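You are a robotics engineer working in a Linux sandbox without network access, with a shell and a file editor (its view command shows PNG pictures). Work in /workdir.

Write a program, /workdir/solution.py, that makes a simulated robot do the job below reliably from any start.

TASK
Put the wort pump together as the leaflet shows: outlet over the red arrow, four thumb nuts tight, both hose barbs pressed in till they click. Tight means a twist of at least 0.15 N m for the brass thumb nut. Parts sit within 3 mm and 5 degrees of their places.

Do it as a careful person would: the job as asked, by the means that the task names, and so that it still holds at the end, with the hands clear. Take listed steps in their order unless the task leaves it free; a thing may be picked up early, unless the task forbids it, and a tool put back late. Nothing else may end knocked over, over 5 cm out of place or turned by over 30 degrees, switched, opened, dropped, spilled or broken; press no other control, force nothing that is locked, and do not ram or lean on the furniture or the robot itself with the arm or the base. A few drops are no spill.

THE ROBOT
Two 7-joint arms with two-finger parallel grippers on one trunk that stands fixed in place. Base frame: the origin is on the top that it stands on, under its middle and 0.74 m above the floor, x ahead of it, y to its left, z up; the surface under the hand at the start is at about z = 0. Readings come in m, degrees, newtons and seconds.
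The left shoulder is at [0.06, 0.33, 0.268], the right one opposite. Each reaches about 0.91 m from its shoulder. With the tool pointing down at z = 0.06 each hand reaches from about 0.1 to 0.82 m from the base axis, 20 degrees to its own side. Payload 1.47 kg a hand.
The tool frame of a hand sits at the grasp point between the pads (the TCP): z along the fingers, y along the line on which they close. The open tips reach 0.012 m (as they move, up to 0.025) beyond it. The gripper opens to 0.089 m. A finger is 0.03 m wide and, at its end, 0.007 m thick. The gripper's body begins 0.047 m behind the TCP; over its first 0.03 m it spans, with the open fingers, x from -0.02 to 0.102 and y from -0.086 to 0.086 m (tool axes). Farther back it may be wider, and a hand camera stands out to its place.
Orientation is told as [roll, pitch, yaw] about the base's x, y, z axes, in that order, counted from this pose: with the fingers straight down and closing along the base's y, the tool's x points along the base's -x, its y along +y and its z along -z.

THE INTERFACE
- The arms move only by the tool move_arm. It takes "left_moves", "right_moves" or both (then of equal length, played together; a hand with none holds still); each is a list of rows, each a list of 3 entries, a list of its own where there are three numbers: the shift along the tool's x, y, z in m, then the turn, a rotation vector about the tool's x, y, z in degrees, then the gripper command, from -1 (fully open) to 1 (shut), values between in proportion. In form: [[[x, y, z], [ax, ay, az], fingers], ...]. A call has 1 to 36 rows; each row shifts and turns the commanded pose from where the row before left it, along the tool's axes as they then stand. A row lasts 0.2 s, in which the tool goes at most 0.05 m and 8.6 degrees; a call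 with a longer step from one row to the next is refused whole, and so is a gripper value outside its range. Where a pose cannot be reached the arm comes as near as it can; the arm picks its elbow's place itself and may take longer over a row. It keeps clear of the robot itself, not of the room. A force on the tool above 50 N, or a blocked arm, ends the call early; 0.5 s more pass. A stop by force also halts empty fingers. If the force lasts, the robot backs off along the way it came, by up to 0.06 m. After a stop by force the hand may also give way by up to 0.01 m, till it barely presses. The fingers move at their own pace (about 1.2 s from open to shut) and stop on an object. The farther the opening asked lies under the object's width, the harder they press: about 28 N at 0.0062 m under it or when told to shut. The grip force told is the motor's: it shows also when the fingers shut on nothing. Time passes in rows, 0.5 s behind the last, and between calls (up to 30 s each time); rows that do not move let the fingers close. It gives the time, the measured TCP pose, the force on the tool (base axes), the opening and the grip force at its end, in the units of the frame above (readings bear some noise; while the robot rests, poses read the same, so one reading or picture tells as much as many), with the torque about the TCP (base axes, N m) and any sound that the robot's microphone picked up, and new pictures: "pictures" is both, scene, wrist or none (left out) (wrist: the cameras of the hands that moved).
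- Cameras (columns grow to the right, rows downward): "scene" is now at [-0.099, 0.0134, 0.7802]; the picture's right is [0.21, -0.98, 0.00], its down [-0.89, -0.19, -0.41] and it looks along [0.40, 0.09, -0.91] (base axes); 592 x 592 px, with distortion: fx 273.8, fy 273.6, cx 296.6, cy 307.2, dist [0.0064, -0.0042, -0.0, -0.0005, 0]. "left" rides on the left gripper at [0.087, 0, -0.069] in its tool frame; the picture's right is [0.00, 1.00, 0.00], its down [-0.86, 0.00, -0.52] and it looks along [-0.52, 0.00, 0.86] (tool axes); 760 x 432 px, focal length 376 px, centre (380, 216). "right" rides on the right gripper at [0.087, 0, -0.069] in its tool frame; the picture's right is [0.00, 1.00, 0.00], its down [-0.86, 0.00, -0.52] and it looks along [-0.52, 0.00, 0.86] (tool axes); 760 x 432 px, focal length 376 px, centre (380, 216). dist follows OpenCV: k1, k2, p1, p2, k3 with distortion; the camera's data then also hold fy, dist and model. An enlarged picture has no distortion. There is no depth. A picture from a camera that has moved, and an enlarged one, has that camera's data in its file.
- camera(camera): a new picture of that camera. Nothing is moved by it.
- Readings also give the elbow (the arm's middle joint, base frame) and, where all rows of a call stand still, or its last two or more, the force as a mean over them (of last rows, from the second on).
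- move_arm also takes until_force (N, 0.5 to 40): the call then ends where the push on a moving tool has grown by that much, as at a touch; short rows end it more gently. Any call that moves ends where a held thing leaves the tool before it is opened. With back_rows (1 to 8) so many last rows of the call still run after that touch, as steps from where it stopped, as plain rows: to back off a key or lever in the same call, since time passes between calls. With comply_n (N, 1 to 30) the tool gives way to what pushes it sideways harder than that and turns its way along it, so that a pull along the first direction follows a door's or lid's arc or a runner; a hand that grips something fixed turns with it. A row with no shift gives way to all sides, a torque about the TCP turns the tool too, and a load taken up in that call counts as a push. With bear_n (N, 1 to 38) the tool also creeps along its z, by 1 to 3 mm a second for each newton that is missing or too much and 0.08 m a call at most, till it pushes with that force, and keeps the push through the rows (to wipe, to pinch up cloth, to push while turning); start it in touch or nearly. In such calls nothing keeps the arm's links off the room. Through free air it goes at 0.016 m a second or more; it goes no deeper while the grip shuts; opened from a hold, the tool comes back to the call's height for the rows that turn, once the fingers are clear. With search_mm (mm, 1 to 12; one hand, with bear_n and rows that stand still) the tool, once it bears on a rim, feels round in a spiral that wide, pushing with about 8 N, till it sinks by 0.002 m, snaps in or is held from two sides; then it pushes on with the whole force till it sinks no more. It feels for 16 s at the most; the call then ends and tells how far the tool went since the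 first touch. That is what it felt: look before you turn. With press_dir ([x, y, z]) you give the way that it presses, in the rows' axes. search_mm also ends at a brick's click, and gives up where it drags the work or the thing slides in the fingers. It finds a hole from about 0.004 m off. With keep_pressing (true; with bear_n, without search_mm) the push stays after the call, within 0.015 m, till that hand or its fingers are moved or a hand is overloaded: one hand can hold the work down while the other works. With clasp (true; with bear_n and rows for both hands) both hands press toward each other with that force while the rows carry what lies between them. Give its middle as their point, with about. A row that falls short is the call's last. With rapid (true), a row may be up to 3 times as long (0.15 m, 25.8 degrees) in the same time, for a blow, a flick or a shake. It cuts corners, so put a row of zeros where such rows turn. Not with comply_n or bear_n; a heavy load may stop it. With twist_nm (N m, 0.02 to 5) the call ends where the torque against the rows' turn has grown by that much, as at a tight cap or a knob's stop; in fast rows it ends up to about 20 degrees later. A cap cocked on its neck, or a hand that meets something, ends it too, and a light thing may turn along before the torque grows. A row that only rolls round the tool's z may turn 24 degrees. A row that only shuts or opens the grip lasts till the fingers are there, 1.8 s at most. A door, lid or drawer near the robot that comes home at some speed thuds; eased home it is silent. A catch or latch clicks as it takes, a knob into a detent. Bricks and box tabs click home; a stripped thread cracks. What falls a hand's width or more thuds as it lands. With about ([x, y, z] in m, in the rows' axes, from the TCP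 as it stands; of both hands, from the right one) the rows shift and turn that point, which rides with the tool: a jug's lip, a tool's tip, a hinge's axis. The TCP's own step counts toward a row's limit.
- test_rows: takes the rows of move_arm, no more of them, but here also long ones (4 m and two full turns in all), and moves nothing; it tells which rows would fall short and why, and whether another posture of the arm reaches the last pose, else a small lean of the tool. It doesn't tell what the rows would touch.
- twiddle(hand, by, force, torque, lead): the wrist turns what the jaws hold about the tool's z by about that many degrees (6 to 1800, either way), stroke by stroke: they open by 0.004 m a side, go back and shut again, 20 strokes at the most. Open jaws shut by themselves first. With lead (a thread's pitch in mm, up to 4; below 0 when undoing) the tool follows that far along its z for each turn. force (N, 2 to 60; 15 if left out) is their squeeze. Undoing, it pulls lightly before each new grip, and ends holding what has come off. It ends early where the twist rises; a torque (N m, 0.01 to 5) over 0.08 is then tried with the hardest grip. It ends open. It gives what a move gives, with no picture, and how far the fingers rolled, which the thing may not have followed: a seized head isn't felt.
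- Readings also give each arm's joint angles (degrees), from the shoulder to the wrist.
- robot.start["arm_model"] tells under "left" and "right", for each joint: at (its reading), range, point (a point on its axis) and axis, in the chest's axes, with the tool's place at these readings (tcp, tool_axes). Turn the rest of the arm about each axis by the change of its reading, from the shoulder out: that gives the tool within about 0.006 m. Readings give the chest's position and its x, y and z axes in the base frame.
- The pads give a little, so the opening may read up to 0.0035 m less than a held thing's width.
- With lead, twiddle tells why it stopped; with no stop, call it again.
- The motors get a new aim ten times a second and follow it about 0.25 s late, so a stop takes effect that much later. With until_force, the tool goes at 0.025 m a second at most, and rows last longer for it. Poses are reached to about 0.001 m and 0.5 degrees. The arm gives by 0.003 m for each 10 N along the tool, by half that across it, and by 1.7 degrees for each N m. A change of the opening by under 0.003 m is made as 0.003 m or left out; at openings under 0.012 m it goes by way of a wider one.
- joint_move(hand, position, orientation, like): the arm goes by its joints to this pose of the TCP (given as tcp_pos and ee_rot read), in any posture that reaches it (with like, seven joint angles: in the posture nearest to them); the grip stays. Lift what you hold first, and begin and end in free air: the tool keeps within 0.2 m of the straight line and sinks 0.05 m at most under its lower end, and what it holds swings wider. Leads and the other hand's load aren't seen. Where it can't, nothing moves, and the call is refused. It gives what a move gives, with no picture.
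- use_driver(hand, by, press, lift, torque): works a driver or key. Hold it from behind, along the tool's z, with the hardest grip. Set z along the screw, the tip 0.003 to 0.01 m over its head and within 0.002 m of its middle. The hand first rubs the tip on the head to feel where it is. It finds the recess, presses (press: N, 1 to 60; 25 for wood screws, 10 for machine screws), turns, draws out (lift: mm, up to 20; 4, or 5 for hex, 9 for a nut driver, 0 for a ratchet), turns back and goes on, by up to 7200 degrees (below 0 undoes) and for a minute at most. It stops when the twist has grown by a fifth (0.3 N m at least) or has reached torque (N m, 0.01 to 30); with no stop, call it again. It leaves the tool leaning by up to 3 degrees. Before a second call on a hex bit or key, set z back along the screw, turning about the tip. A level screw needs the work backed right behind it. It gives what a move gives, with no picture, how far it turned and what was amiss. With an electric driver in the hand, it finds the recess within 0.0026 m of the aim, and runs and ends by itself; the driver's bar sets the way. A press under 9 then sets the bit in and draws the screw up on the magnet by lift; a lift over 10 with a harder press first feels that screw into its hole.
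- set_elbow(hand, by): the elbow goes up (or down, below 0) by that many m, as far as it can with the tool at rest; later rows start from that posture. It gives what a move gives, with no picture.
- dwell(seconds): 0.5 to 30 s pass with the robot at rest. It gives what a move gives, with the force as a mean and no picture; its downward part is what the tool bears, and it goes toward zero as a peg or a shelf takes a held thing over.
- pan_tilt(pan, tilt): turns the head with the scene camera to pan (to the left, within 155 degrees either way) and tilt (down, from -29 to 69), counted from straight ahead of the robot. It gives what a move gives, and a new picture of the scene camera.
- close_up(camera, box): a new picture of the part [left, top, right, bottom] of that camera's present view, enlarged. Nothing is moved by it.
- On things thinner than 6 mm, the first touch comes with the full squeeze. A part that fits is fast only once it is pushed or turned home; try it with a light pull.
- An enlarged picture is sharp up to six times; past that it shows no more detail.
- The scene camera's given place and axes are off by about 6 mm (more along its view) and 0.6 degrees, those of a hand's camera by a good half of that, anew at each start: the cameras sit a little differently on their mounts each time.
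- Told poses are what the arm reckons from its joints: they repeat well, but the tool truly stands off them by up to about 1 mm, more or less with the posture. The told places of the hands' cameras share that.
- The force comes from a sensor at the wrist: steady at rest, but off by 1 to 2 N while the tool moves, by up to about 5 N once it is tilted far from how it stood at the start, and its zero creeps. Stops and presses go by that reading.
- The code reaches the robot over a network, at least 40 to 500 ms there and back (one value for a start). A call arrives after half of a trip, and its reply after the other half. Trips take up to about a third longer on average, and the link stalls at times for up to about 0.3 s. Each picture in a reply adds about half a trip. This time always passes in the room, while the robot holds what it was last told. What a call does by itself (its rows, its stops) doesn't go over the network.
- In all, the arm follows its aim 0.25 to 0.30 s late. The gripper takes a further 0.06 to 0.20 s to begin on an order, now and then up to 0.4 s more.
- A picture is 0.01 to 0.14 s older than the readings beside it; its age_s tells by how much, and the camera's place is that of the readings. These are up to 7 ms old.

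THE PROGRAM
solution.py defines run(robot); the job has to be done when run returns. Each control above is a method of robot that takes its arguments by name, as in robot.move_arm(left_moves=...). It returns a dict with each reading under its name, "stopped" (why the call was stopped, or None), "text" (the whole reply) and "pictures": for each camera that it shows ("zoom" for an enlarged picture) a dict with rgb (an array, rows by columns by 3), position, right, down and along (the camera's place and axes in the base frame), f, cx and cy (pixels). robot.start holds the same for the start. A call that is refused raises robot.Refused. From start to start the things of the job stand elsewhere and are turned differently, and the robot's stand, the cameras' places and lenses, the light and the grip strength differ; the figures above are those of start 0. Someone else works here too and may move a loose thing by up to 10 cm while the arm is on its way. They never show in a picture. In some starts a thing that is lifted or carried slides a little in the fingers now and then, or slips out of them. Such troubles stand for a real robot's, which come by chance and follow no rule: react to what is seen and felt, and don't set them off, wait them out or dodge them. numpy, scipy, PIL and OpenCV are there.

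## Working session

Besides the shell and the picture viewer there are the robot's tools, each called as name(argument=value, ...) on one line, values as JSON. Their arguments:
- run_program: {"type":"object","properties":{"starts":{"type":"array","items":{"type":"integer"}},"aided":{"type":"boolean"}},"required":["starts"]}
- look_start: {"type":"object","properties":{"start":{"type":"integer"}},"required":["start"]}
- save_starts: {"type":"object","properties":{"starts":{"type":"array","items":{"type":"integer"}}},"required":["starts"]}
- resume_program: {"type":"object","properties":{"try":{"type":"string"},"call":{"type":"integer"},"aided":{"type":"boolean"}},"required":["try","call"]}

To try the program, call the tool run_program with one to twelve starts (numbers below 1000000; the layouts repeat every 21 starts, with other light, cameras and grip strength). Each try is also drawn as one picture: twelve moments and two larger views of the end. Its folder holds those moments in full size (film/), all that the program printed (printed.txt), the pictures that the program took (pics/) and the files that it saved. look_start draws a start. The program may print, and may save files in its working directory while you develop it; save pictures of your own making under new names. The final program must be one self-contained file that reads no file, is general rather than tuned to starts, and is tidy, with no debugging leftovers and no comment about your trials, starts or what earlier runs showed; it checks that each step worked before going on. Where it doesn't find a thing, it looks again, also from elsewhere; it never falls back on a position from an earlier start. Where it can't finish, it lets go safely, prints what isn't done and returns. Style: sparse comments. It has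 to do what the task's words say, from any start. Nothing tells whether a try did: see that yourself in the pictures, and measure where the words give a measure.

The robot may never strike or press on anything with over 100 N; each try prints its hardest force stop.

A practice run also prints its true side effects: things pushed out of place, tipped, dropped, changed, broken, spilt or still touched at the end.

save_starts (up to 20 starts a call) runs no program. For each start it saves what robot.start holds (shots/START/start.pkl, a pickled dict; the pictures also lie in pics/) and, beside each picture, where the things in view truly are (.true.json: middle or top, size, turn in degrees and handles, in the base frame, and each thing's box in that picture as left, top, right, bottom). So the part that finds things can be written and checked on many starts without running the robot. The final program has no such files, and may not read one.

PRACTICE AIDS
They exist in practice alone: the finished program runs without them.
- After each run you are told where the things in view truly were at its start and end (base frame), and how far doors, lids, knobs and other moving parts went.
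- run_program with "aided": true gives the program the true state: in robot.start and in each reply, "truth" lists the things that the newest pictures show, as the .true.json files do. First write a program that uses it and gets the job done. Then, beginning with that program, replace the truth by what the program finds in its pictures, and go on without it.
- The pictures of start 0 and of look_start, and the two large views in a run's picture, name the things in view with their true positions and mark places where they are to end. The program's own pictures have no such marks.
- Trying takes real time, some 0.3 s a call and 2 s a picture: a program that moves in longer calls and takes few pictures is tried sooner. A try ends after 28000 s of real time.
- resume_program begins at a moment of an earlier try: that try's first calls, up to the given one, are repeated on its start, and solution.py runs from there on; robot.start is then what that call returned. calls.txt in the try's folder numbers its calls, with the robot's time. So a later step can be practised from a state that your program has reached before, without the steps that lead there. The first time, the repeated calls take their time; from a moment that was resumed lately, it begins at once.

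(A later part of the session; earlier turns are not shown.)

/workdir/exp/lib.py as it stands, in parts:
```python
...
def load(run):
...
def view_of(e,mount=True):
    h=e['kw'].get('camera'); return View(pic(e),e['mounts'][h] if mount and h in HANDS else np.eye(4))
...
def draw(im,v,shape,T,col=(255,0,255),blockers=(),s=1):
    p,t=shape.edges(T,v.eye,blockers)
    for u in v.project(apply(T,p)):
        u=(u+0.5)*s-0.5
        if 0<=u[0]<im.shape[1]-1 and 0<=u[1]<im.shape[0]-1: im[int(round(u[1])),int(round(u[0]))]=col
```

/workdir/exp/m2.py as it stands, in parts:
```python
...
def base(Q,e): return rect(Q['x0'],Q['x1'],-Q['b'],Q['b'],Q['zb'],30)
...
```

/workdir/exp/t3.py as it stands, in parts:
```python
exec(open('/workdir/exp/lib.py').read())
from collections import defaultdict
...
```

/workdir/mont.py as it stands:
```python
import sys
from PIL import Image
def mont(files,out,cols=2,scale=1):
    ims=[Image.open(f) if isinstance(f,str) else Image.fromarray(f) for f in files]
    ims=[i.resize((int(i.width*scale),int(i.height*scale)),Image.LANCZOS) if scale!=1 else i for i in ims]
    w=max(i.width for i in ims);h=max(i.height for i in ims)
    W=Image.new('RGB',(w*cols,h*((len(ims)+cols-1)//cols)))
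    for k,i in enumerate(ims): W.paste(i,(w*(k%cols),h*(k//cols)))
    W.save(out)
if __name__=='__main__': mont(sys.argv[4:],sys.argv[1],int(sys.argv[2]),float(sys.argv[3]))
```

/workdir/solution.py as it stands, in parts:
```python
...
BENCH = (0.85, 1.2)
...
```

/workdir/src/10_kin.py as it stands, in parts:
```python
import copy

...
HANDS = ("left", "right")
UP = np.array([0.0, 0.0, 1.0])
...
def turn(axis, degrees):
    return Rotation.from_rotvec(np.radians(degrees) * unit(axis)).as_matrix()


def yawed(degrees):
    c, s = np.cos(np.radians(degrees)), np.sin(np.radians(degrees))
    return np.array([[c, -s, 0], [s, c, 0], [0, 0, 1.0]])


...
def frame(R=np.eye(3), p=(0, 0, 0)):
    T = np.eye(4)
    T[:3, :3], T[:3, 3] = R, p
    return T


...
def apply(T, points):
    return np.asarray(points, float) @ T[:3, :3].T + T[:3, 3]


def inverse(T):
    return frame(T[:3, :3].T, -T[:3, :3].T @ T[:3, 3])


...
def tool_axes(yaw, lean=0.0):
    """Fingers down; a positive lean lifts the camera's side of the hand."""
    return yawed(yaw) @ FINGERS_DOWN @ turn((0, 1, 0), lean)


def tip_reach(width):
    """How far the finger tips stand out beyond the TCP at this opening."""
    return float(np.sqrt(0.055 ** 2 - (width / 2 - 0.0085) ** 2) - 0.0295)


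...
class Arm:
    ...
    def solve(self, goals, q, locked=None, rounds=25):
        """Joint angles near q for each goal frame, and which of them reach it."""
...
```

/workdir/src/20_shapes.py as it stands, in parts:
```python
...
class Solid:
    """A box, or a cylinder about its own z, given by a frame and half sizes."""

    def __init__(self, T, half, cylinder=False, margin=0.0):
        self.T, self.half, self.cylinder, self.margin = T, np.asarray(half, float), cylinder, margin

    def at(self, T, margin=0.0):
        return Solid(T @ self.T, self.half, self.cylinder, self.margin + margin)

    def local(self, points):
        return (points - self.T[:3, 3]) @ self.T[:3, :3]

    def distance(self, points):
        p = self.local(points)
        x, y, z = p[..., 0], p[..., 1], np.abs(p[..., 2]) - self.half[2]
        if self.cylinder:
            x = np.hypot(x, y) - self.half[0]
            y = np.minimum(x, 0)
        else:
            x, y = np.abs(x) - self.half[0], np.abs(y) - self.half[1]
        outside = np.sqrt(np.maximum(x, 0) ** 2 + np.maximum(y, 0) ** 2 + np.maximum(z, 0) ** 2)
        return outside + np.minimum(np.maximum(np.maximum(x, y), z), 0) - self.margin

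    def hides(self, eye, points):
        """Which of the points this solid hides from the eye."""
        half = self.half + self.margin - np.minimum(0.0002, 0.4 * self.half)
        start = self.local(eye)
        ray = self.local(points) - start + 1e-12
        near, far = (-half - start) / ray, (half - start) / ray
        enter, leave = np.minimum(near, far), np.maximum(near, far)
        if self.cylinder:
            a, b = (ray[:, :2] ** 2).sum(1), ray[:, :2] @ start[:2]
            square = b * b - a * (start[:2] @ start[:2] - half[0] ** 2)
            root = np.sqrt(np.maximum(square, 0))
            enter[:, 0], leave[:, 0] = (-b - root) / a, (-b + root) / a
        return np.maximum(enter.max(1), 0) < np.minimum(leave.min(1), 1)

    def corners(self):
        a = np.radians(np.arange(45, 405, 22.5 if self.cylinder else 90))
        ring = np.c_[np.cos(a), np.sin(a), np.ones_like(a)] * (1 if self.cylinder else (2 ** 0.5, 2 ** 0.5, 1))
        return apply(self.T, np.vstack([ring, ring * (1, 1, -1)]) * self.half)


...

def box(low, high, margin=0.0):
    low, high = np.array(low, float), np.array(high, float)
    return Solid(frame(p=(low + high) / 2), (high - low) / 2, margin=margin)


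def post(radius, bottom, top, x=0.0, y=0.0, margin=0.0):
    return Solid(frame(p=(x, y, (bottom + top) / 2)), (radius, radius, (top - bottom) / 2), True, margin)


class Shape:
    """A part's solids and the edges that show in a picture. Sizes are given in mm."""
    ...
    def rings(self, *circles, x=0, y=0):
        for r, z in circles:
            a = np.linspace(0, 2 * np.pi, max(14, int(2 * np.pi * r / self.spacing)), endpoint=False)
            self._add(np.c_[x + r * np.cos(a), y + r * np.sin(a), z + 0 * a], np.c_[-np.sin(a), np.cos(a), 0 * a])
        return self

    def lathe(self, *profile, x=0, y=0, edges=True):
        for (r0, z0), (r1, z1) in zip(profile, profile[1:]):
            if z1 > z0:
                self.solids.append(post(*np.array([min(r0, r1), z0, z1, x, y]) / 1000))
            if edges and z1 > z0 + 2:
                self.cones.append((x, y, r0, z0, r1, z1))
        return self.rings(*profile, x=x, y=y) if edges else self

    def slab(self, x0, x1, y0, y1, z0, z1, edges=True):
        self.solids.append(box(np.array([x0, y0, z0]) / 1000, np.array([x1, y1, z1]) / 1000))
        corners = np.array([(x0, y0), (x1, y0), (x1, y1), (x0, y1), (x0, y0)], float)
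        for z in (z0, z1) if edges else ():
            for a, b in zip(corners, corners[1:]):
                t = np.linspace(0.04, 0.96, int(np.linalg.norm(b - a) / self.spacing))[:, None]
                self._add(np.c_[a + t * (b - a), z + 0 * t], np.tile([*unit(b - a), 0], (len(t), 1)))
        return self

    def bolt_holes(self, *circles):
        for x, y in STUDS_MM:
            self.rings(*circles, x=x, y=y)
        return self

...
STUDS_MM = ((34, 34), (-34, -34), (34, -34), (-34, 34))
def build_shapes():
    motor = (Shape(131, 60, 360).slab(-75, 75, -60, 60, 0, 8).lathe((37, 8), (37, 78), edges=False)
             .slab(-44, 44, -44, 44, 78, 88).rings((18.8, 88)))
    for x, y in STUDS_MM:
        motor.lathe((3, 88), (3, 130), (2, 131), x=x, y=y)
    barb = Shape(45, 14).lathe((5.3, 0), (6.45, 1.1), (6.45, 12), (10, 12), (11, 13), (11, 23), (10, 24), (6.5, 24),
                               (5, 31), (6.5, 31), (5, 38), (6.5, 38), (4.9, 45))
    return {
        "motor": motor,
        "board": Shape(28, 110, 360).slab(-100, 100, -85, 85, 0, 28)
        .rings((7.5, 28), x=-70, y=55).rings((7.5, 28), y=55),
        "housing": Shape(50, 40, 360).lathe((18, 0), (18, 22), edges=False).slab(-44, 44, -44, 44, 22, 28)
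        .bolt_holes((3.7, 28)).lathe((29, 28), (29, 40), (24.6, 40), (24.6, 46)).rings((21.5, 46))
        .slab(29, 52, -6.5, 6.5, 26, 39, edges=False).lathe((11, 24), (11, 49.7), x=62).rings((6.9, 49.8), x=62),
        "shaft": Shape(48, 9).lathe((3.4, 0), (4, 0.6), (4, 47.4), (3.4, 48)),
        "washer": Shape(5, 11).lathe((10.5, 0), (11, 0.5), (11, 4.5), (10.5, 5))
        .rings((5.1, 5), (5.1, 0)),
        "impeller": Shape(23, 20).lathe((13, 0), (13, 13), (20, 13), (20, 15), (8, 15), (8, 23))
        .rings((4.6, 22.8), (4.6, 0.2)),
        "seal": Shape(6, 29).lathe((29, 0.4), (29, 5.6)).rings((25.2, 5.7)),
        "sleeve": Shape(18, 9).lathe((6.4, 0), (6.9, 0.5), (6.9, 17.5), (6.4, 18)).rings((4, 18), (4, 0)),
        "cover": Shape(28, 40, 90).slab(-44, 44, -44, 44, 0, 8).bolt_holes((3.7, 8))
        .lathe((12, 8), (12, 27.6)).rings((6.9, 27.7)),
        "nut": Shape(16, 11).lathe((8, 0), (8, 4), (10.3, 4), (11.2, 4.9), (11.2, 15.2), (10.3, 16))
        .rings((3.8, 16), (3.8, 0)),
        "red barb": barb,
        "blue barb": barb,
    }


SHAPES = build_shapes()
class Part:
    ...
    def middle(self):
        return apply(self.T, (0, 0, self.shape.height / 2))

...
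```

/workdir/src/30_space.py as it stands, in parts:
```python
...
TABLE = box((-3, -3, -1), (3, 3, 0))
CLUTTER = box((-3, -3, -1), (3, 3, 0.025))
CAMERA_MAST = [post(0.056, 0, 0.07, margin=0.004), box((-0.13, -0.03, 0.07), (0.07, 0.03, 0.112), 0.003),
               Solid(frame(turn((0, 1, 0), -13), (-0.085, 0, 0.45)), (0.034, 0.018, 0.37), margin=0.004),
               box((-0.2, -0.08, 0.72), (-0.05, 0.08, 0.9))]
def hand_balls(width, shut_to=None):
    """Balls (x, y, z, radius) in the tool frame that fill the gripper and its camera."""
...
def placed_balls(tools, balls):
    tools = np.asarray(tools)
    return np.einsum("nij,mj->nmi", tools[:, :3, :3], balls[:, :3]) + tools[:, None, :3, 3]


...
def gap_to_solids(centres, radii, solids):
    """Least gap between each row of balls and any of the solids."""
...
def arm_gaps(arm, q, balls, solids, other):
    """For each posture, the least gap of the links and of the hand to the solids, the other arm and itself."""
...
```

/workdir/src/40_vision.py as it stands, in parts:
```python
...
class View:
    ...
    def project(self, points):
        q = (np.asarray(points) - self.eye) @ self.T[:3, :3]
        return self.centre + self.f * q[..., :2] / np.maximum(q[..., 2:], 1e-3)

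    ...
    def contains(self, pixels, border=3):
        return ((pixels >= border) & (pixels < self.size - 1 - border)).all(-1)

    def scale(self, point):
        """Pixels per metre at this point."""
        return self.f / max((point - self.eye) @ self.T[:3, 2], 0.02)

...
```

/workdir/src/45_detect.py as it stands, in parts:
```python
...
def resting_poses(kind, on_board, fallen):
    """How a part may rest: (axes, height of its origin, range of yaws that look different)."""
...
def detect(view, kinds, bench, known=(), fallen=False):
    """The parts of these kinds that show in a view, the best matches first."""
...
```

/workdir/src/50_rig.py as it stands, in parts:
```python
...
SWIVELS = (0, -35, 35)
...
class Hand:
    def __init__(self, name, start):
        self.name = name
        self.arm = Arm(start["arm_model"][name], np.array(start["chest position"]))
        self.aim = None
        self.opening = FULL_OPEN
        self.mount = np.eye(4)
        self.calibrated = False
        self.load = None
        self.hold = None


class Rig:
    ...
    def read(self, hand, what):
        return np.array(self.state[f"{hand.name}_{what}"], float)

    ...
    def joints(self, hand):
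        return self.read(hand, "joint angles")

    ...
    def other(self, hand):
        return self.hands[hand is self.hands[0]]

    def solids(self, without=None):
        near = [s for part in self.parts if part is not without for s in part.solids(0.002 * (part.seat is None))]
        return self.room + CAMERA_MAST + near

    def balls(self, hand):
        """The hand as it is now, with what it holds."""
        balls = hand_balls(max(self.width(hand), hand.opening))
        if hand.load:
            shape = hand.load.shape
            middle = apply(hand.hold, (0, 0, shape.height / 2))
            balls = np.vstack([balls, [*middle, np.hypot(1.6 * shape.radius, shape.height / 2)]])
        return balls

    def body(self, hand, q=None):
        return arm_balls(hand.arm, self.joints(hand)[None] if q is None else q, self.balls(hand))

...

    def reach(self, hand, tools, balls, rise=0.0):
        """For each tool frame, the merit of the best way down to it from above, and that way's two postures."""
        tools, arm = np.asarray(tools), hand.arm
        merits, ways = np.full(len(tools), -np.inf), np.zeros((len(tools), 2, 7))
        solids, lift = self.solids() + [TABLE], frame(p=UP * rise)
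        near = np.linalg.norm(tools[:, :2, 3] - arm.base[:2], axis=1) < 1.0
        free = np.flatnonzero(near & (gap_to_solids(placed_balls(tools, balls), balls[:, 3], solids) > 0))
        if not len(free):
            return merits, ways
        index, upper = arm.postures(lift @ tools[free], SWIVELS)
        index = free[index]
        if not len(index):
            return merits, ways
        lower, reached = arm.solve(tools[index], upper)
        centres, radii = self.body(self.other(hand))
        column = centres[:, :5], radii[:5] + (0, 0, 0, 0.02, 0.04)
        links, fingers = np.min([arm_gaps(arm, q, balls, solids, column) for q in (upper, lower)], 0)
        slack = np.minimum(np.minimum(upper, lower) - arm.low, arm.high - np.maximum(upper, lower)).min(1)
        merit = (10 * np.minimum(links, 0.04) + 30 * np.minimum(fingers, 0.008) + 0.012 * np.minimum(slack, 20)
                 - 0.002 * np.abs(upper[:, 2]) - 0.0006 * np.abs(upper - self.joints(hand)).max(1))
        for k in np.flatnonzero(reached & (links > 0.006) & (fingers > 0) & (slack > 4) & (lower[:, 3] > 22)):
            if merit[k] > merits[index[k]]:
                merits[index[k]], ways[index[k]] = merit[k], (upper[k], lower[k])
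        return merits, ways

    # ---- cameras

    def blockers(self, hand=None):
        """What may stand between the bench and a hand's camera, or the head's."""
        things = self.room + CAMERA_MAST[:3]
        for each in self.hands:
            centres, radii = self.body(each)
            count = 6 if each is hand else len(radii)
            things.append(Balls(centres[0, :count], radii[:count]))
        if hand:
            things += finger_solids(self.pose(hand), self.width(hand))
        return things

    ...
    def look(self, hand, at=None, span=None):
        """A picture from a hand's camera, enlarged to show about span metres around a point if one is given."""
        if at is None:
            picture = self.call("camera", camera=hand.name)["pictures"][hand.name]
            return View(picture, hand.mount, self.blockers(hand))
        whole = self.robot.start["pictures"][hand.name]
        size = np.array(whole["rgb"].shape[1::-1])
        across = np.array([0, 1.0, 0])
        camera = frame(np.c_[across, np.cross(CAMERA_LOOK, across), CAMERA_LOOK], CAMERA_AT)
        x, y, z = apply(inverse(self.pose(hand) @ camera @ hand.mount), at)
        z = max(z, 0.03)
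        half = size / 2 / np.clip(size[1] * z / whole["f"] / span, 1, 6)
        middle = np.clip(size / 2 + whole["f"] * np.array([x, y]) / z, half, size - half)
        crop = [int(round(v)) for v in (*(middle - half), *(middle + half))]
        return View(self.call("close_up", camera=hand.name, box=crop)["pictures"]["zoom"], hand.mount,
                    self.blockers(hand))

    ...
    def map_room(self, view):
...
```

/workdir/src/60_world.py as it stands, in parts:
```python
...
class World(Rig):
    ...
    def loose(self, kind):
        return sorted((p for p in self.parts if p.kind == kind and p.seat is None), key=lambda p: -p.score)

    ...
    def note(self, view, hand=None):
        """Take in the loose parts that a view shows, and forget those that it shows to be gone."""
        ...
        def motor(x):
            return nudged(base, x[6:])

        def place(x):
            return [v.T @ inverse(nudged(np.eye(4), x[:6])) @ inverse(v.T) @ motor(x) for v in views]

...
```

```bash
cd /workdir && python - <<'E'
s=open('src/20_shapes.py').read()
s=s.replace('''    """A box, or a cylinder about its own z, given by a frame and half sizes."""

    def __init__(self, T, half, cylinder=False, margin=0.0):
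        self.T, self.half, self.cylinder, self.margin = T, np.asarray(half, float), cylinder, margin

    def at(self, T, margin=0.0):
        return Solid(T @ self.T, self.half, self.cylinder, self.margin + margin)
''','''    """A box or a cylinder, given by a frame and half sizes, with or without a bore along its z."""

    def __init__(self, T, half, cylinder=False, margin=0.0, bore=0.0):
        self.T, self.half, self.cylinder, self.margin, self.bore = T, np.asarray(half, float), cylinder, margin, bore

    def at(self, T, margin=0.0):
        return Solid(T @ self.T, self.half, self.cylinder, self.margin + margin, self.bore)
''')
s=s.replace('''        return outside + np.minimum(np.maximum(np.maximum(x, y), z), 0) - self.margin
''','''        distance = outside + np.minimum(np.maximum(np.maximum(x, y), z), 0)
        if self.bore:
            distance = np.maximum(distance, self.bore - np.hypot(p[..., 0], p[..., 1]))
        return distance - self.margin
''')
s=s.replace('''        return np.maximum(enter.max(1), 0) < np.minimum(leave.min(1), 1)
''','''        enter, leave = np.maximum(enter.max(1), 0), np.minimum(leave.min(1), 1)
        if not self.bore:
            return enter < leave
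        widest = np.maximum(*(np.linalg.norm(start[:2] + t[:, None] * ray[:, :2], axis=1) for t in (enter, leave)))
        return (enter < leave) & (widest > self.bore + 0.0002)
''')
s=s.replace('''def box(low, high, margin=0.0):''','''def box(low, high, margin=0.0, bore=0.0):''').replace("(high - low) / 2, margin=margin)","(high - low) / 2, False, margin, bore)")
s=s.replace("y=0.0, margin=0.0):","y=0.0, margin=0.0, bore=0.0):").replace("True, margin)\n","True, margin, bore)\n")
s=s.replace("x=0, y=0, edges=True):","x=0, y=0, bore=0, edges=True):").replace("np.array([min(r0, r1), z0, z1, x, y]) / 1000))","np.array([min(r0, r1), z0, z1, x, y]) / 1000, bore=bore / 1000))")
s=s.replace("z0, z1, edges=True):","z0, z1, bore=0, edges=True):").replace("np.array([x1, y1, z1]) / 1000))","np.array([x1, y1, z1]) / 1000, bore=bore / 1000))")
s=s.replace(".lathe((37, 8), (37, 78), edges=False)\n             .slab(-44, 44, -44, 44, 78, 88)",".lathe((37, 8), (37, 78), bore=18.8, edges=False)\n             .slab(-44, 44, -44, 44, 78, 88, bore=18.8)")
s=s.replace('''.lathe((18, 0), (18, 22), edges=False).slab(-44, 44, -44, 44, 22, 28)
        .bolt_holes((3.7, 28)).lathe((29, 28), (29, 40), (24.6, 40), (24.6, 46)).rings((21.5, 46))
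''','''.lathe((18, 0), (18, 22), bore=14.5, edges=False)
        .slab(-44, 44, -44, 44, 22, 28, bore=14.5).bolt_holes((3.7, 28))
        .lathe((29, 28), (29, 40), (24.6, 40), (24.6, 46), bore=21.5).rings((21.5, 46))
''')
s=s.replace('Shape(6, 29).lathe((29, 0.4), (29, 5.6))','Shape(6, 29).lathe((29, 0.4), (29, 5.6), bore=25)')
open('src/20_shapes.py','w').write(s)
E
cat > src/70_plan.py <<'E'


# ---------------------------------------------------------------- choosing a grasp

# kind: width where it is gripped, height of the finger tips on it, how far above its seat it may be let go
GRIPS = {
    "housing": (0.058, 0.030, 0.0),
    "shaft": (0.008, 0.037, 0.004),
    "washer": (0.022, 0.001, 0.04),
    "impeller": (0.040, 0.010, 0.03),
    "seal": (0.058, 0.0012, 0.003),
    "sleeve": (0.014, 0.004, 0.018),
    "cover": (0.024, 0.011, 0.0),
    "nut": (0.0224, 0.005, 0.0),
    "red barb": (0.022, 0.0135, 0.007),
    "blue barb": (0.022, 0.0135, 0.007),
}
PAD = 0.015
PICK_RISE, SEAT_RISE = 0.07, 0.075
PICK_PLAY, SEAT_PLAY = 0.012, 0.005


def hold_frame(kind, lean, corner, side, height):
    """The part's frame in the tool's, when a corner of the pad stands so far beside the axis and so high."""
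    R = tool_axes(0, lean)
    return inverse(frame(R, np.array([side, 0, height]) - R @ (corner, 0, tip_reach(GRIPS[kind][0]))))


def holds_for(part):
    """The ways to hold a part as it rests, each with a cost."""
    tips = GRIPS[part.kind][1]
    if part.upright:
        tips = max(tips, 0.0018 - part.T[2, 3])
        for lean in (0, 12, -12, 25, 40, 55):
            side = max(PAD - 0.0004 * abs(lean), 0.004) * np.cos(np.radians(lean)) * (1 if lean >= 0 else -1)
            yield 0.012 * abs(lean), hold_frame(part.kind, lean, -np.sign(side) * PAD, side, tips)
    else:
        below = LOOKS[part.kind][4] - 0.002
        for lean in (55, 45, 65, 30, 15, 0):
            behind = min(2 * PAD * np.cos(np.radians(lean)), below / np.tan(np.radians(lean + 0.01)))
            yield 0.008 * abs(lean - 55), hold_frame(part.kind, lean - 90, -PAD, below, tips + behind)


def lean_of(hold):
    return float(np.degrees(np.arctan2(hold[0, 2], -hold[2, 2])))


def spins(kind):
    """Turns about its own axis that leave a part as it is."""
    return [frame(yawed(a)) for a in range(0, 360, SHAPES[kind].symmetry or 15)]


@dataclass
class Way:
    """A way for a hand to come down on a part, or with one."""
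    hand: Hand
    hold: np.ndarray
    tool: np.ndarray
    postures: np.ndarray
    merit: float
    drop: float = 0.0


class Planner(World):
    def ways_to_take(self, hand, part, hold):
        """Ways to take the part with this hold, the best first."""
        width = GRIPS[part.kind][0]
        turns = spins(part.kind) if part.upright else [np.eye(4)]
        if not part.upright and part.kind in ("sleeve", "shaft"):
            turns.append(frame(turn((1, 0, 0), 180), (0, 0, part.shape.height)))
        tools = [part.T @ spin @ inverse(hold) for spin in turns]
        merits, postures = self.reach(hand, tools, hand_balls(width + PICK_PLAY, width), PICK_RISE)
        return [Way(hand, hold, tools[k], postures[k], merits[k]) for k in np.argsort(-merits) if merits[k] > -9]

    def ways_to_put(self, hand, kind, hold, place, drop=0.0):
        """Ways to bring a part with this hold to a place, or as near above it as the fingers can go."""
        width = GRIPS[kind][0]
        balls = hand_balls(width + SEAT_PLAY, width)
        tools = np.array([place @ spin @ inverse(hold) for spin in spins(kind)])
        drops, solids = np.zeros(len(tools)), self.solids()
        while drops.max() < drop - 1e-6:
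            tight = gap_to_solids(placed_balls(tools, balls), balls[:, 3], solids) < 0.0008
            if not tight.any():
                break
            tools[tight, 2, 3] += 0.001
            drops += 0.001 * tight
        merits, postures = self.reach(hand, tools, balls, SEAT_RISE - drops.min())
        merits -= 25 * (drops - drops.min())
        return [Way(hand, hold, tools[k], postures[k], merits[k], drops[k])
                for k in np.argsort(-merits) if merits[k] > -9]

    def ways_to_seat(self, hand, kind, hold, seat):
        if kind == "nut" and abs(lean_of(hold)) > 4:
            return []
        return self.ways_to_put(hand, kind, hold, self.motor.T @ seat, GRIPS[kind][2])

    def grips_on(self, part):
        """All holds on a part; on a square plate the jaws may also close across its corners."""
        yaws = {"housing": (0, 15, -15, 180, 165, 195), "cover": (0, 22, 45, 68)}.get(part.kind, (0,))
        return [(cost, hold @ frame(yawed(yaw))) for cost, hold in holds_for(part) for yaw in yaws]

    def direct_plan(self, part, seat, known):
        """The best way to take a part so that the same hand can seat it; known keeps the ways to seat it."""
        best = None
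        for hand in self.hands:
            for cost, hold in self.grips_on(part):
                if best and best.merit > 1.7 - cost:
                    continue
                key = hand.name, hold.round(4).tobytes()
                if key not in known:
                    known[key] = self.ways_to_seat(hand, part.kind, hold, seat)
                for way in self.ways_to_take(hand, part, hold)[:1] if known[key] else []:
                    way.merit += known[key][0].merit - cost - 0.15 * (not hand.calibrated)
                    best = way if best is None or way.merit > best.merit else best
        return best

    def free_spots(self):
        """Places on the bench with room around them, the handiest for both arms first."""
        spots = self.spots[~self.unseen][::3] * (1, 1, 0)
        room = gap_to_solids(spots[:, None] + 0.01 * UP, np.zeros(1), self.solids())
        reaches = np.array([np.linalg.norm(spots - hand.arm.base, axis=1) for hand in self.hands])
        edge = np.abs(apply(inverse(self.bench), spots)[:, :2] + (BENCH[0] / 2, 0)) < np.array(BENCH) / 2 - 0.08
        merit = 3 * np.minimum(room, 0.09) - np.abs(reaches - 0.45).max(0)
        return [(spots[k], room[k]) for k in np.argsort(-merit) if edge[k].all()]

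    def relay_plan(self, part, seat, known):
        """A way to take a part and a place to set it down from which it can be seated."""
        takes = [(way.merit - cost, way) for hand in self.hands for cost, hold in self.grips_on(part)
                 for way in self.ways_to_take(hand, part, hold)[:1]]
        takes = [way for _, way in sorted(takes, key=lambda take: -take[0])]
        takes = [way for hand in self.hands for way in [w for w in takes if w.hand is hand][:3]]
        stays_down = "barb" in part.kind or part.kind == "shaft"
        R, z, yaws = resting_poses(part.kind, False, True)[0] if stays_down else (np.eye(3), 0, part.shape.symmetry)
        tried, best = [], None
        for spot, room in self.free_spots() if takes else []:
            if room < 1.6 * part.shape.radius + 0.02 or any(np.linalg.norm(spot - s) < 0.07 for s in tried):
                continue
            tried.append(spot)
            for yaw in range(0, max(yaws, 1), 45):
                moved = Part(part.kind, frame(yawed(yaw) @ R, spot + z * UP))
                puts = [(put.merit - 0.012 * abs(lean_of(way.hold)) * part.upright + way.merit, way) for way in takes
                        for put in self.ways_to_put(way.hand, part.kind, way.hold, moved.T, 0.008 * moved.upright)[:1]]
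                onward = self.direct_plan(moved, seat, known) if puts else None
                if onward:
                    merit, way = max(puts, key=lambda put: put[0])
                    if best is None or merit + onward.merit > best[0]:
                        best = merit + onward.merit, way, moved.T
            if best and len(tried) >= 2 or len(tried) >= 12:
                break
        return best and best[1:]
E
sed -i 's/^import copy$/import copy\nfrom dataclasses import dataclass/' src/10_kin.py
cat > exp/t5.py <<'E'
# offline planning test on the survey runs, parts from the head's pictures
exec(open('/workdir/exp/lib.py').read())
class FR:
    def __init__(s,st): s.start=st
def world(run):
    L=load(run); g=Planner(FR(L['start'])); es=[e for e in L['log'] if 'pics' in e]; g.state=es[0]['state']
    whole=view_of(es[0]); g.map_room(whole); whole.blockers=g.blockers()
    g.motor=detect(whole,['motor'],g.bench)[0]; g.board=detect(whole,['board'],g.bench)[0]; g.motor.seat=np.eye(4); g.parts+=[g.motor,g.board]
    grid = np.mgrid[-BENCH[0] + 0.02:-0.02:0.025, -BENCH[1] / 2 + 0.02:BENCH[1] / 2:0.025, 0.012:1]
    spots = apply(g.bench, grid.reshape(3, -1).T); room = gap_to_solids(spots[:, None], np.zeros(1), g.solids())
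    g.spots = spots[(room > 0.005) & np.all([np.linalg.norm(spots - h.arm.base, axis=1) > 0.07 for h in g.hands], 0)]; g.unseen = np.ones(len(g.spots), bool)
    for e in es[1:]:
        g.state=e['state']; h=e['kw']['camera']; h=g.hands[HANDS.index(h)] if h in HANDS else None
        v=view_of(e); v.blockers=g.blockers(h); g.note(v,h)
    for h in g.hands: h.calibrated=True
    return g
S=lambda x,y,z:frame(p=np.array((x,y,z))/1000)
STEPS=[('housing',S(0,0,66)),('shaft',S(0,0,72)),('washer',S(0,0,77)),('impeller',S(0,0,82)),('washer',S(0,0,105)),('seal',S(0,0,106))]+[('sleeve',S(x,y,94)) for x,y in STUDS_MM]+[('cover',S(0,0,112))]+[('nut',S(x,y,120)) for x,y in STUDS_MM]+[('blue barb',S(0,0,128)),('red barb',S(62,0,104))]
for run in sys.argv[1:]:
    g=world(run); print(run,'motor',g.motor.T[:2,3].round(2),{k:len(g.loose(k)) for k in COUNTS if len(g.loose(k))!=COUNTS[k]})
    for kind,seat in STEPS:
        t=time.time(); known={}; P=g.loose(kind)
        if not P: print('  ',kind,'none'); p=Part(kind,np.eye(4)); g.parts.append(p)
        else:
            p=P[0]; w=g.direct_plan(p,seat,known)
            if w: 
                put=known[w.hand.name,w.hold.round(4).tobytes()][0]
                print('  ',kind,p.T[:2,3].round(2),w.hand.name,'lean',round(lean_of(w.hold)),'merit',round(w.merit,2),'drop',round(put.drop*1000),round(time.time()-t,1))
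            else:
                r=g.relay_plan(p,seat,known); print('  ',kind,p.T[:2,3].round(2),'RELAY',r and (r[0].hand.name,round(lean_of(r[0].hold)),round(r[0].merit,2),r[1][:2,3].round(2)),round(time.time()-t,1))
        p.seat=seat; p.T=g.motor.T@seat
E
(python exp/t5.py 007_start{0,2,4} > /tmp/o1 2>&1) & python exp/t5.py 007_start{26,6,12} > /tmp/o2 2>&1; wait; cat /tmp/o1 /tmp/o2
```

```text
007_start0 motor [0.25 0.16] {'red barb': 2}
   housing [0.42 0.22] left lean 12 merit 1.33 drop 0 0.7
   shaft [ 0.16 -0.15] left lean 0 merit 1.35 drop 0 0.4
   washer [ 0.12 -0.11] left lean 0 merit 1.29 drop 35 0.9
   impeller [0.34 0.42] left lean 0 merit 1.25 drop 21 0.7
   washer [ 0.08 -0.07] left lean -12 merit 1.19 drop 7 0.6
   seal [ 0.18 -0.01] right lean 0 merit 1.45 drop 0 0.4
   sleeve [0.32 0.34] right lean 0 merit 1.38 drop 0 0.6
   sleeve [0.22 0.29] right lean 12 merit 1.2 drop 0 0.8
   sleeve [0.51 0.13] right lean 0 merit 1.43 drop 0 0.5
   sleeve [0.64 0.26] left lean 0 merit 1.29 drop 0 0.6
   cover [0.46 0.42] left lean 0 merit 1.44 drop 0 0.6
   nut [ 0.05 -0.17] left lean 0 merit 1.13 drop 0 0.1
   nut [ 0.16 -0.25] RELAY ('left', -12, np.float64(0.58), array([-0.25,  0.07])) 1.1
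   nut [0.35 0.03] right lean 0 merit 1.48 drop 0 0.1
   nut [-0.06  0.09] left lean 0 merit 1.05 drop 0 0.1
   blue barb [ 0.22 -0.16] left lean -75 merit 1.0 drop 0 0.4
   red barb [-0.01 -0.12] left lean -35 merit 1.24 drop 0 0.7
007_start2 motor [0.34 0.23] {}
   housing [0.36 0.42] left lean -12 merit 1.24 drop 0 0.6
   shaft [ 0.44 -0.09] left lean 0 merit 1.41 drop 0 0.3
   washer [ 0.33 -0.06] left lean 0 merit 1.36 drop 35 0.9
   impeller [0.17 0.09] right lean 0 merit 1.35 drop 21 0.7
   washer [ 0.38 -0.08] left lean 0 merit 1.36 drop 7 0.5
   seal [0.38 0.04] left lean 0 merit 1.45 drop 0 0.3
   sleeve [0.2  0.38] right lean 25 merit 1.11 drop 0 0.7
   sleeve [0.21 0.17] right lean 0 merit 1.44 drop 0 0.6
   sleeve [0.34 0.52] left lean 0 merit 1.43 drop 0 0.5
   sleeve [0.4  0.56] left lean 0 merit 1.39 drop 0 0.7
   cover [0.36 0.68] left lean 0 merit 1.48 drop 0 0.6
   nut [ 0.31 -0.16] left lean 0 merit 1.46 drop 0 0.1
   nut [0.48 0.17] left lean 0 merit 1.48 drop 0 0.1
   nut [ 0.61 -0.11] left lean 0 merit 1.46 drop 0 0.1
   nut [ 0.41 -0.15] right lean 0 merit 1.47 drop 0 0.1
   blue barb [0.52 0.28] left lean -60 merit 1.08 drop 0 0.5
   red barb [ 0.46 -0.2 ] left lean -75 merit 1.08 drop 0 0.6
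007_start4 motor [0.21 0.21] {'red barb': 2}
   housing [0.47 0.1 ] left lean -12 merit 1.2 drop 0 0.6
   shaft [ 0.16 -0.22] left lean 25 merit 1.14 drop 0 0.6
   washer [ 0.12 -0.18] left lean 12 merit 1.15 drop 35 1.2
   impeller [0.32 0.13] right lean 0 merit 1.35 drop 21 0.8
   washer [ 0.08 -0.14] left lean -12 merit 1.13 drop 7 0.7
   seal [ 0.18 -0.08] right lean 12 merit 1.31 drop 0 0.4
   sleeve [0.34 0.45] left lean -12 merit 1.14 drop 0 0.7
   sleeve [0.39 0.32] left lean 0 merit 1.31 drop 0 0.6
   sleeve [0.44 0.28] right lean 0 merit 1.33 drop 0 0.8
   sleeve [0.54 0.18] right lean 0 merit 1.39 drop 0 0.7
   cover [0.7 0.2] left lean 0 merit 1.32 drop 0 0.9
   nut [0.08 0.21] RELAY ('right', -12, np.float64(0.5), array([-0.26, -0.04])) 0.9
   nut [ 0.28 -0.01] right lean 0 merit 1.47 drop 0 0.1
   nut [0.15 0.08] right lean 0 merit 1.47 drop 0 0.1
   nut [0.24 0.03] right lean 0 merit 1.48 drop 0 0.1
   blue barb [0.12 0.01] RELAY None 0.4
   red barb [ 0.3  -0.23] left lean -60 merit 0.9 drop 0 0.6
007_start26 motor [ 0.2  -0.09] {'housing': 2, 'cover': 3, 'nut': 5, 'red barb': 0}
   housing [ 0.39 -0.01] left lean -12 merit 1.3 drop 0 0.7
   shaft [ 0.48 -0.45] right lean 0 merit 1.4 drop 0 0.5
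   washer [ 0.37 -0.45] right lean 0 merit 1.34 drop 35 1.1
   impeller [0.27 0.24] right lean 0 merit 1.35 drop 21 0.8
   washer [ 0.43 -0.45] right lean 0 merit 1.35 drop 7 0.6
   seal [ 0.38 -0.33] right lean 0 merit 1.44 drop 0 0.4
   sleeve [0.34 0.16] right lean 0 merit 1.42 drop 0 0.5
   sleeve [0.51 0.05] left lean 0 merit 1.42 drop 0 0.5
   sleeve [0.44 0.25] right lean 0 merit 1.44 drop 0 0.5
   sleeve [0.44 0.17] left lean 0 merit 1.43 drop 0 0.5
   cover [0.45 0.32] left lean 0 merit 1.43 drop 0 0.4
   nut [ 0.42 -0.22] right lean 0 merit 1.49 drop 0 0.1
   nut [ 0.38 -0.13] left lean 0 merit 1.43 drop 0 0.1
   nut [0.28 0.13] right lean 0 merit 1.49 drop 0 0.1
   nut [ 0.37 -0.13] left lean 0 merit 1.46 drop 0 0.1
   blue barb [ 0.34 -0.53] right lean -60 merit 1.08 drop 0 0.6
   red barb none
007_start6 motor [0.22 0.16] {'shaft': 2, 'washer': 3}
   housing [0.33 0.45] left lean -12 merit 1.13 drop 0 0.7
   shaft [ 0.14 -0.17] left lean 0 merit 1.24 drop 0 0.4
   washer [ 0.1  -0.14] left lean 0 merit 1.23 drop 35 1.0
   impeller [0.26 0.04] right lean 0 merit 1.36 drop 21 0.7
   washer [ 0.05 -0.1 ] right lean 0 merit 1.19 drop 7 0.7
   seal [ 0.15 -0.03] right lean 0 merit 1.45 drop 0 0.4
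   sleeve [0.35 0.21] right lean 0 merit 1.41 drop 0 0.6
   sleeve [0.04 0.14] right lean 12 merit 1.17 drop 0 0.9
   sleeve [0.38 0.2 ] right lean 0 merit 1.44 drop 0 0.6
   sleeve [0.47 0.24] right lean 0 merit 1.43 drop 0 0.7
   cover [0.5  0.34] left lean 0 merit 1.4 drop 0 0.9
   nut [-0.04 -0.19] left lean 0 merit 1.05 drop 0 0.1
   nut [-0.11 -0.04] RELAY None 0.2
   nut [ 0.17 -0.29] RELAY ('left', -12, np.float64(0.34), array([-0.26,  0.02])) 1.1
   nut [0.02 0.23] RELAY ('left', 40, np.float64(0.5), array([-0.26,  0.02])) 0.9
   blue barb [0.06 0.11] right lean -90 merit 0.78 drop 0 0.4
   red barb [ 0.33 -0.  ] left lean -35 merit 1.41 drop 0 0.5
007_start12 motor [0.27 0.12] {'impeller': 0, 'nut': 5, 'red barb': 2}
   housing [0.49 0.17] right lean -12 merit 1.32 drop 0 0.7
   shaft [ 0.13 -0.22] left lean -12 merit 1.19 drop 0 0.5
   washer [ 0.09 -0.18] left lean -12 merit 1.22 drop 35 0.9
   impeller none
   washer [ 0.05 -0.14] left lean -12 merit 1.22 drop 7 0.5
   seal [ 0.14 -0.08] left lean 0 merit 1.41 drop 0 0.3
   sleeve [0.37 0.37] left lean 0 merit 1.4 drop 0 0.4
   sleeve [0.31 0.28] right lean 0 merit 1.43 drop 0 0.6
   sleeve [0.28 0.24] right lean 0 merit 1.42 drop 0 0.6
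   sleeve [0.42 0.05] left lean 0 merit 1.45 drop 0 0.5
   cover [0.51 0.34] left lean 0 merit 1.48 drop 0 0.6
   nut [ 0.2  -0.24] left lean 0 merit 1.27 drop 0 0.1
   nut [-0.08 -0.05] RELAY None 0.2
   nut [0.1  0.09] right lean 0 merit 1.41 drop 0 0.1
   nut [0.23 0.01] right lean 0 merit 1.49 drop 0 0.1
   blue barb [0.18 0.18] RELAY None 0.6
   red barb [ 0.34 -0.1 ] right lean -45 merit 0.95 drop 0 0.8
```

```bash
cd /workdir && python - <<'E'
s=open('src/30_space.py').read()
s=s.replace('''CAMERA_MAST = [post(0.056, 0, 0.07, margin=0.004), box((-0.13, -0.03, 0.07), (0.07, 0.03, 0.112), 0.003),
''','''CAMERA_MAST = [post(0.056, 0, 0.07, margin=0.004), box((-0.1, -0.03, 0.07), (0.07, 0.03, 0.112), 0.003),
               post(0.038, 0.07, 0.125, x=-0.092, margin=0.003),
''')
open('src/30_space.py','w').write(s)
s=open('src/50_rig.py').read()
s=s.replace("CAMERA_MAST[:3]","CAMERA_MAST[:-1]")
s=s.replace('''        self.aim = None
''','''        self.focal = start["pictures"][name]["f"]
        self.picture_size = np.array(start["pictures"][name]["rgb"].shape[1::-1])
        self.aim = None
''')
s=s.replace('''        whole = self.robot.start["pictures"][hand.name]
        size = np.array(whole["rgb"].shape[1::-1])
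        across = np.array([0, 1.0, 0])
''','''        size, across = hand.picture_size, np.array([0, 1.0, 0])
''').replace('whole["f"]','hand.focal')
a=s.index("    def reach(self"); b=s.index("    # ---- cameras")
s=s[:a]+'''    def reach(self, hand, tools, balls, rise=0.0, back=0.0, exact=None):
        """For each tool frame, the merit of the best way to it, and the postures at that way's start and end.

        The way comes along the tool for the length back, and then straight down by rise."""
        tools, arm = np.asarray(tools), hand.arm
        merits, ways = np.full(len(tools), -np.inf), np.zeros((len(tools), 2, 7))
        solids = self.solids(exact) + [TABLE]
        above = frame(p=UP * rise) @ tools
        behind = above @ frame(p=(0, 0, -back))
        free = np.linalg.norm(tools[:, :2, 3] - arm.base[:2], axis=1) < 1.0
        for stage in (tools, above, (above + behind) / 2):
            free &= gap_to_solids(placed_balls(stage, balls), balls[:, 3], solids) > 0
        index, upper = arm.postures(behind[free], SWIVELS) if free.any() else ([], None)
        if not len(index):
            return merits, ways
        index = np.flatnonzero(free)[index]
        lower, reached = arm.solve(tools[index], upper)
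        centres, radii = self.body(self.other(hand))
        column = centres[:, :5], radii[:5] + (0, 0, 0, 0.02, 0.04)
        links, fingers = np.min([arm_gaps(arm, q, balls, solids, column) for q in (upper, lower)], 0)
        slack = np.minimum(np.minimum(upper, lower) - arm.low, arm.high - np.maximum(upper, lower)).min(1)
        merit = (10 * np.minimum(links, 0.04) + 30 * np.minimum(fingers, 0.008) + 0.012 * np.minimum(slack, 20)
                 - 0.002 * np.abs(upper[:, 2]) - 0.0006 * np.abs(upper - self.joints(hand)).max(1))
        for k in np.flatnonzero(reached & (links > 0.006) & (fingers > -0.0003) & (slack > 4) & (lower[:, 3] > 22)):
            if merit[k] > merits[index[k]]:
                merits[index[k]], ways[index[k]] = merit[k], (upper[k], lower[k])
        return merits, ways

'''+s[b:]
a=s.index("    def solids(self"); b=s.index("    def balls(self")
s=s[:a]+'''    def solids(self, exact=None):
        """All obstacles, with a margin around the loose parts except the one named exact."""
        near = [s for part in self.parts for s in part.solids(0.002 * (part.seat is None and part is not exact))]
        return self.room + CAMERA_MAST + near

'''+s[b:]
open('src/50_rig.py','w').write(s)
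s=open('src/60_world.py').read()
s=s.replace("CAMERA_MAST[:3]","CAMERA_MAST[:-1]")
open('src/60_world.py','w').write(s)
s=open('src/70_plan.py').read()
s=s.replace("PICK_RISE, SEAT_RISE = 0.07, 0.075","PICK_BACK, SEAT_RISE = 0.05, 0.075")
s=s.replace("for lean in (0, 12, -12, 25, 40, 55):","for lean in (0, 12, -12, 25, 40, 55, 70):")
s=s.replace('''tips + behind)

''','''tips + behind)
        flat = hold_frame(part.kind, 90, PAD, -below, tips + 2 * PAD)
        yield 0.46, flat @ frame(yawed(180))

''')
s=s.replace('''def lean_of(hold):
    return float(np.degrees(np.arctan2(hold[0, 2], -hold[2, 2])))
''','''def lean_of(hold):
    return float(np.degrees(np.arctan2(hold[0, 2], -hold[2, 2])))


def lift_for(part):
    """How far a part has to rise to come free."""
    return 0.03 if part.kind == "shaft" and part.upright else 0.018
''')
s=s.replace("hand_balls(width + PICK_PLAY, width), PICK_RISE)","hand_balls(width + PICK_PLAY, width), lift_for(part), PICK_BACK,\n                                      part)")
s=s.replace("        merit = 3 * np.minimum(room, 0.09) - np.abs(reaches - 0.45).max(0)\n","        merit = (3 * np.minimum(room, 0.08) - np.abs(reaches - 0.45).max(0)\n                 - 0.5 * np.linalg.norm(spots - self.motor.T[:3, 3], axis=1))\n")
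s=s.replace('''        tools = np.array([place @ spin @ inverse(hold) for spin in spins(kind)])
''','''        tools = np.array([place @ spin @ inverse(hold) for spin in (spins(kind) if place[2, 2] > 0.9 else [np.eye(4)])])
''')
open('src/70_plan.py','w').write(s)
s=open('exp/lib.py').read()
s+='''
class FR:
    def __init__(s,st):
        s.start=dict(st); s.start.setdefault('pictures',{h:dict(f=376,rgb=np.zeros((432,760,3))) for h in HANDS})
'''
open('exp/lib.py','w').write(s)
for f in('exp/t3.py','exp/t5.py'):
    s=open(f).read().replace("class FR:\n    def __init__(s,st): s.start=st\n",""); open(f,'w').write(s)
E
(python exp/t5.py 007_start{0,4,16,32} > /tmp/o1 2>&1) & python exp/t5.py 007_start{6,12,22,24} > /tmp/o2 2>&1; wait; cat /tmp/o1 /tmp/o2 | grep -v " lean 0 "
```

```text
007_start0 motor [0.25 0.16] {'red barb': 2}
   washer [ 0.08 -0.07] left lean -12 merit 1.25 drop 7 0.6
   sleeve [0.22 0.29] right lean 12 merit 1.25 drop 0 0.9
   sleeve [0.64 0.26] left lean 12 merit 1.29 drop 0 0.8
   nut [ 0.16 -0.25] RELAY ('left', -12, np.float64(0.66), array([0.28, 0.04])) 1.8
   blue barb [ 0.22 -0.16] left lean -75 merit 1.0 drop 0 0.7
   red barb [-0.01 -0.12] left lean -35 merit 1.3 drop 0 0.7
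007_start4 motor [0.21 0.21] {'red barb': 2}
   shaft [ 0.16 -0.22] left lean 25 merit 1.2 drop 0 0.6
   washer [ 0.12 -0.18] left lean 12 merit 1.21 drop 35 1.3
   washer [ 0.08 -0.14] left lean -12 merit 1.19 drop 7 0.7
   seal [ 0.18 -0.08] right lean 12 merit 1.37 drop 0 0.5
   sleeve [0.34 0.45] left lean -12 merit 1.17 drop 0 0.8
   sleeve [0.39 0.32] right lean -12 merit 1.33 drop 0 0.7
   nut [0.08 0.21] RELAY ('right', -12, np.float64(0.56), array([0.36, 0.05])) 1.3
   blue barb [0.12 0.01] RELAY None 0.7
   red barb [ 0.3  -0.23] left lean -60 merit 0.9 drop 0 0.9
007_start16 motor [0.37 0.18] {'impeller': 0, 'sleeve': 3, 'blue barb': 2}
   impeller none
   sleeve none
   nut [0.23 0.36] RELAY ('right', 12, np.float64(0.68), array([0.24, 0.  ])) 1.5
   nut [0.17 0.23] RELAY ('right', 12, np.float64(0.74), array([0.24, 0.  ])) 1.7
   blue barb [ 0.4  -0.16] RELAY None 0.7
   red barb [0.24 0.12] left lean -35 merit 1.27 drop 0 0.7
007_start32 motor [0.28 0.09] {'red barb': 2}
   shaft [ 0.13 -0.22] left lean -12 merit 1.26 drop 0 0.5
   washer [ 0.06 -0.14] left lean -12 merit 1.28 drop 35 1.0
   washer [ 0.09 -0.18] left lean -12 merit 1.29 drop 7 0.6
   nut [ 0.18 -0.31] RELAY ('left', -12, np.float64(0.52), array([0.43, 0.13])) 1.5
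   nut [0.18 0.29] RELAY ('right', 25, np.float64(0.75), array([0.43, 0.13])) 1.7
   blue barb [ 0.23 -0.24] RELAY None 0.7
   red barb [ 0.21 -0.27] left lean -75 merit 0.89 drop 0 0.9
007_start6 motor [0.22 0.16] {'shaft': 2, 'washer': 3}
   sleeve [0.04 0.14] right lean 12 merit 1.21 drop 0 1.0
   nut [ 0.17 -0.29] RELAY ('left', -12, np.float64(0.51), array([0.33, 0.07])) 1.7
   nut [-0.11 -0.04] RELAY ('right', 40, np.float64(0.54), array([0.33, 0.07])) 0.8
   nut [0.02 0.23] RELAY ('right', -12, np.float64(0.44), array([0.33, 0.07])) 1.7
   blue barb [0.06 0.11] right lean -90 merit 0.78 drop 0 0.6
   red barb [ 0.33 -0.  ] left lean -35 merit 1.41 drop 0 0.6
007_start12 motor [0.27 0.12] {'impeller': 0, 'nut': 5, 'red barb': 2}
   shaft [ 0.13 -0.22] left lean -12 merit 1.25 drop 0 0.5
   washer [ 0.09 -0.18] left lean -12 merit 1.28 drop 35 1.0
   impeller none
   washer [ 0.05 -0.14] left lean -12 merit 1.29 drop 7 0.6
   nut [-0.08 -0.05] RELAY ('left', 40, np.float64(0.29), array([0.41, 0.03])) 0.7
   blue barb [0.18 0.18] right lean 90 merit 0.71 drop 0 0.7
   red barb [ 0.34 -0.1 ] right lean -45 merit 0.96 drop 0 1.0
007_start22 motor [0.28 0.16] {'seal': 2, 'sleeve': 6, 'blue barb': 2}
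   impeller [0.29 0.36] left lean 12 merit 1.19 drop 20 1.1
   washer [ 0.08 -0.06] left lean -12 merit 1.28 drop 7 0.6
   blue barb [0.35 0.08] RELAY None 0.7
   red barb [0.36 0.01] left lean -60 merit 1.07 drop 0 1.0
007_start24 motor [ 0.34 -0.03] {'nut': 3}
   nut [ 0.62 -0.31] RELAY ('right', -12, np.float64(0.75), array([0.19, 0.  ])) 1.0
   nut none
   blue barb [ 0.27 -0.34] right lean -35 merit 1.2 drop 0 0.7
   red barb [ 0.47 -0.24] right lean -35 merit 1.33 drop 0 0.9
```

```bash
cd /workdir && python - <<'E'
s=open('exp/t5.py').read()
open('exp/w.py','w').write(s[:s.index('for run in sys.argv')])
E
cat > exp/t6.py <<'E'
exec(open('/workdir/exp/w.py').read())
ims=[]
for run in ('007_start4','007_start16','007_start32','007_start22'):
    g=world(run); g.parts=[p for p in g.parts if p.kind in('motor','board','red barb','blue barb')]; p=g.loose('blue barb')[0]; print(run,[(q.kind,round(q.score,2),q.middle.round(3)) for q in g.parts[2:]])
    for c,hold in g.grips_on(p):
        T=p.T@inverse(hold); b=hand_balls(0.034,0.022); P=placed_balls([T],b)[0]
        d=[(min(s.distance(P)-b[:,3]),n,np.argmin(s.distance(P)-b[:,3])) for n,S_ in [('room',g.room),('mast',CAMERA_MAST),('table',[TABLE])]+[(q.kind,q.solids(0.002*(q is not p))) for q in g.parts] for s in S_]
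        m=min(d); print('   ',round(lean_of(hold)),round(m[0]*1000,1),m[1],(b[m[2]]*1000).round(),[len(g.ways_to_take(h,p,hold)) for h in g.hands])
    L=load(run); best=None
    for e in L['log']:
        if 'pics' in e and e['control']!='pan_tilt':
            v=view_of(e); u=v.project(p.middle)
            if v.contains(u,60) and (best is None or v.scale(p.middle)>best[0]): best=v.scale(p.middle),v,u
    _,v,u=best; im=v.rgb.copy()
    for q in g.parts: draw(im,v,q.shape,q.T)
    x,y=np.clip(u.astype(int)-120,0,v.size-240); ims.append(im[y:y+240,x:x+240])
mont(ims,'/workdir/pics/a.png',4,1.8)
E
python exp/t6.py
```

```text
007_start4 [('red barb', 0.62, array([ 0.29 , -0.216,  0.011])), ('blue barb', 0.39, array([0.1  , 0.013, 0.011])), ('red barb', 0.16, array([-0.287,  0.087,  0.011]))]
    -35 -64.0 mast [   0.   18. -110.   41.] [0, 0]
    -45 -59.2 mast [   0.   18. -110.   41.] [0, 0]
    -25 -63.0 mast [   0.    0. -140.   46.] [0, 0]
    -60 -51.6 mast [  0.  26. -76.  34.] [0, 0]
    -75 -39.6 mast [  0.  26. -76.  34.] [0, 0]
    -90 -13.8 mast [  0.  26. -76.  34.] [0, 0]
    90 -34.9 mast [ 93.   0. -86.  28.] [0, 0]
007_start16 [('blue barb', 0.7, array([ 0.413, -0.174,  0.011])), ('red barb', 0.73, array([0.25 , 0.096, 0.011])), ('blue barb', 0.39, array([ 0.414, -0.156,  0.011]))]
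    -35 -4.3 board [11. 20. 21.  4.] [0, 0]
    -45 -5.2 board [11. 20. 21.  4.] [0, 0]
    -25 -4.1 blue barb [-4. 20. 21.  4.] [0, 0]
    -60 -5.1 blue barb [ 4. 20. 21.  4.] [0, 0]
    -75 -3.3 blue barb [11. 20. 21.  4.] [0, 0]
    -90 -3.2 blue barb [11. 20. 13.  4.] [0, 0]
    90 -3.2 blue barb [-11. -20.  13.   4.] [0, 0]
007_start32 [('blue barb', 0.63, array([ 0.207, -0.223,  0.011])), ('red barb', 0.44, array([ 0.233, -0.264,  0.011])), ('red barb', 0.12, array([0.283, 0.651, 0.011]))]
    -35 -8.9 board [ -8. -25. -14.   9.] [0, 0]
    -45 -5.5 board [ -8. -25.  -1.   9.] [0, 0]
    -25 -14.2 board [ -8. -25. -14.   9.] [0, 0]
    -60 -5.5 board [ -8. -25.  -1.   9.] [0, 0]
    -75 -10.1 board [ -8. -25.  -1.   9.] [0, 0]
    -90 -6.0 board [ -8. -25.  -1.   9.] [0, 0]
    90 -6.0 board [ 8. 25. -1.  9.] [0, 0]
007_start22 [('blue barb', 0.39, array([0.371, 0.105, 0.011])), ('red barb', 0.81, array([0.384, 0.02 , 0.011])), ('blue barb', 0.77, array([0.353, 0.098, 0.011]))]
    -35 -24.2 motor [  0.  56. -60.  16.] [0, 0]
    -45 -31.8 motor [  0.  26. -76.  34.] [0, 0]
    -25 -19.8 motor [  0.  56. -60.  16.] [0, 0]
    -60 -28.0 motor [  0.  26. -76.  34.] [0, 0]
    -75 -24.9 motor [   0.   18. -110.   41.] [0, 0]
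    -90 -18.2 motor [  0.  56. -60.  16.] [0, 0]
    90 -18.2 motor [  0. -56. -60.  16.] [0, 0]
```

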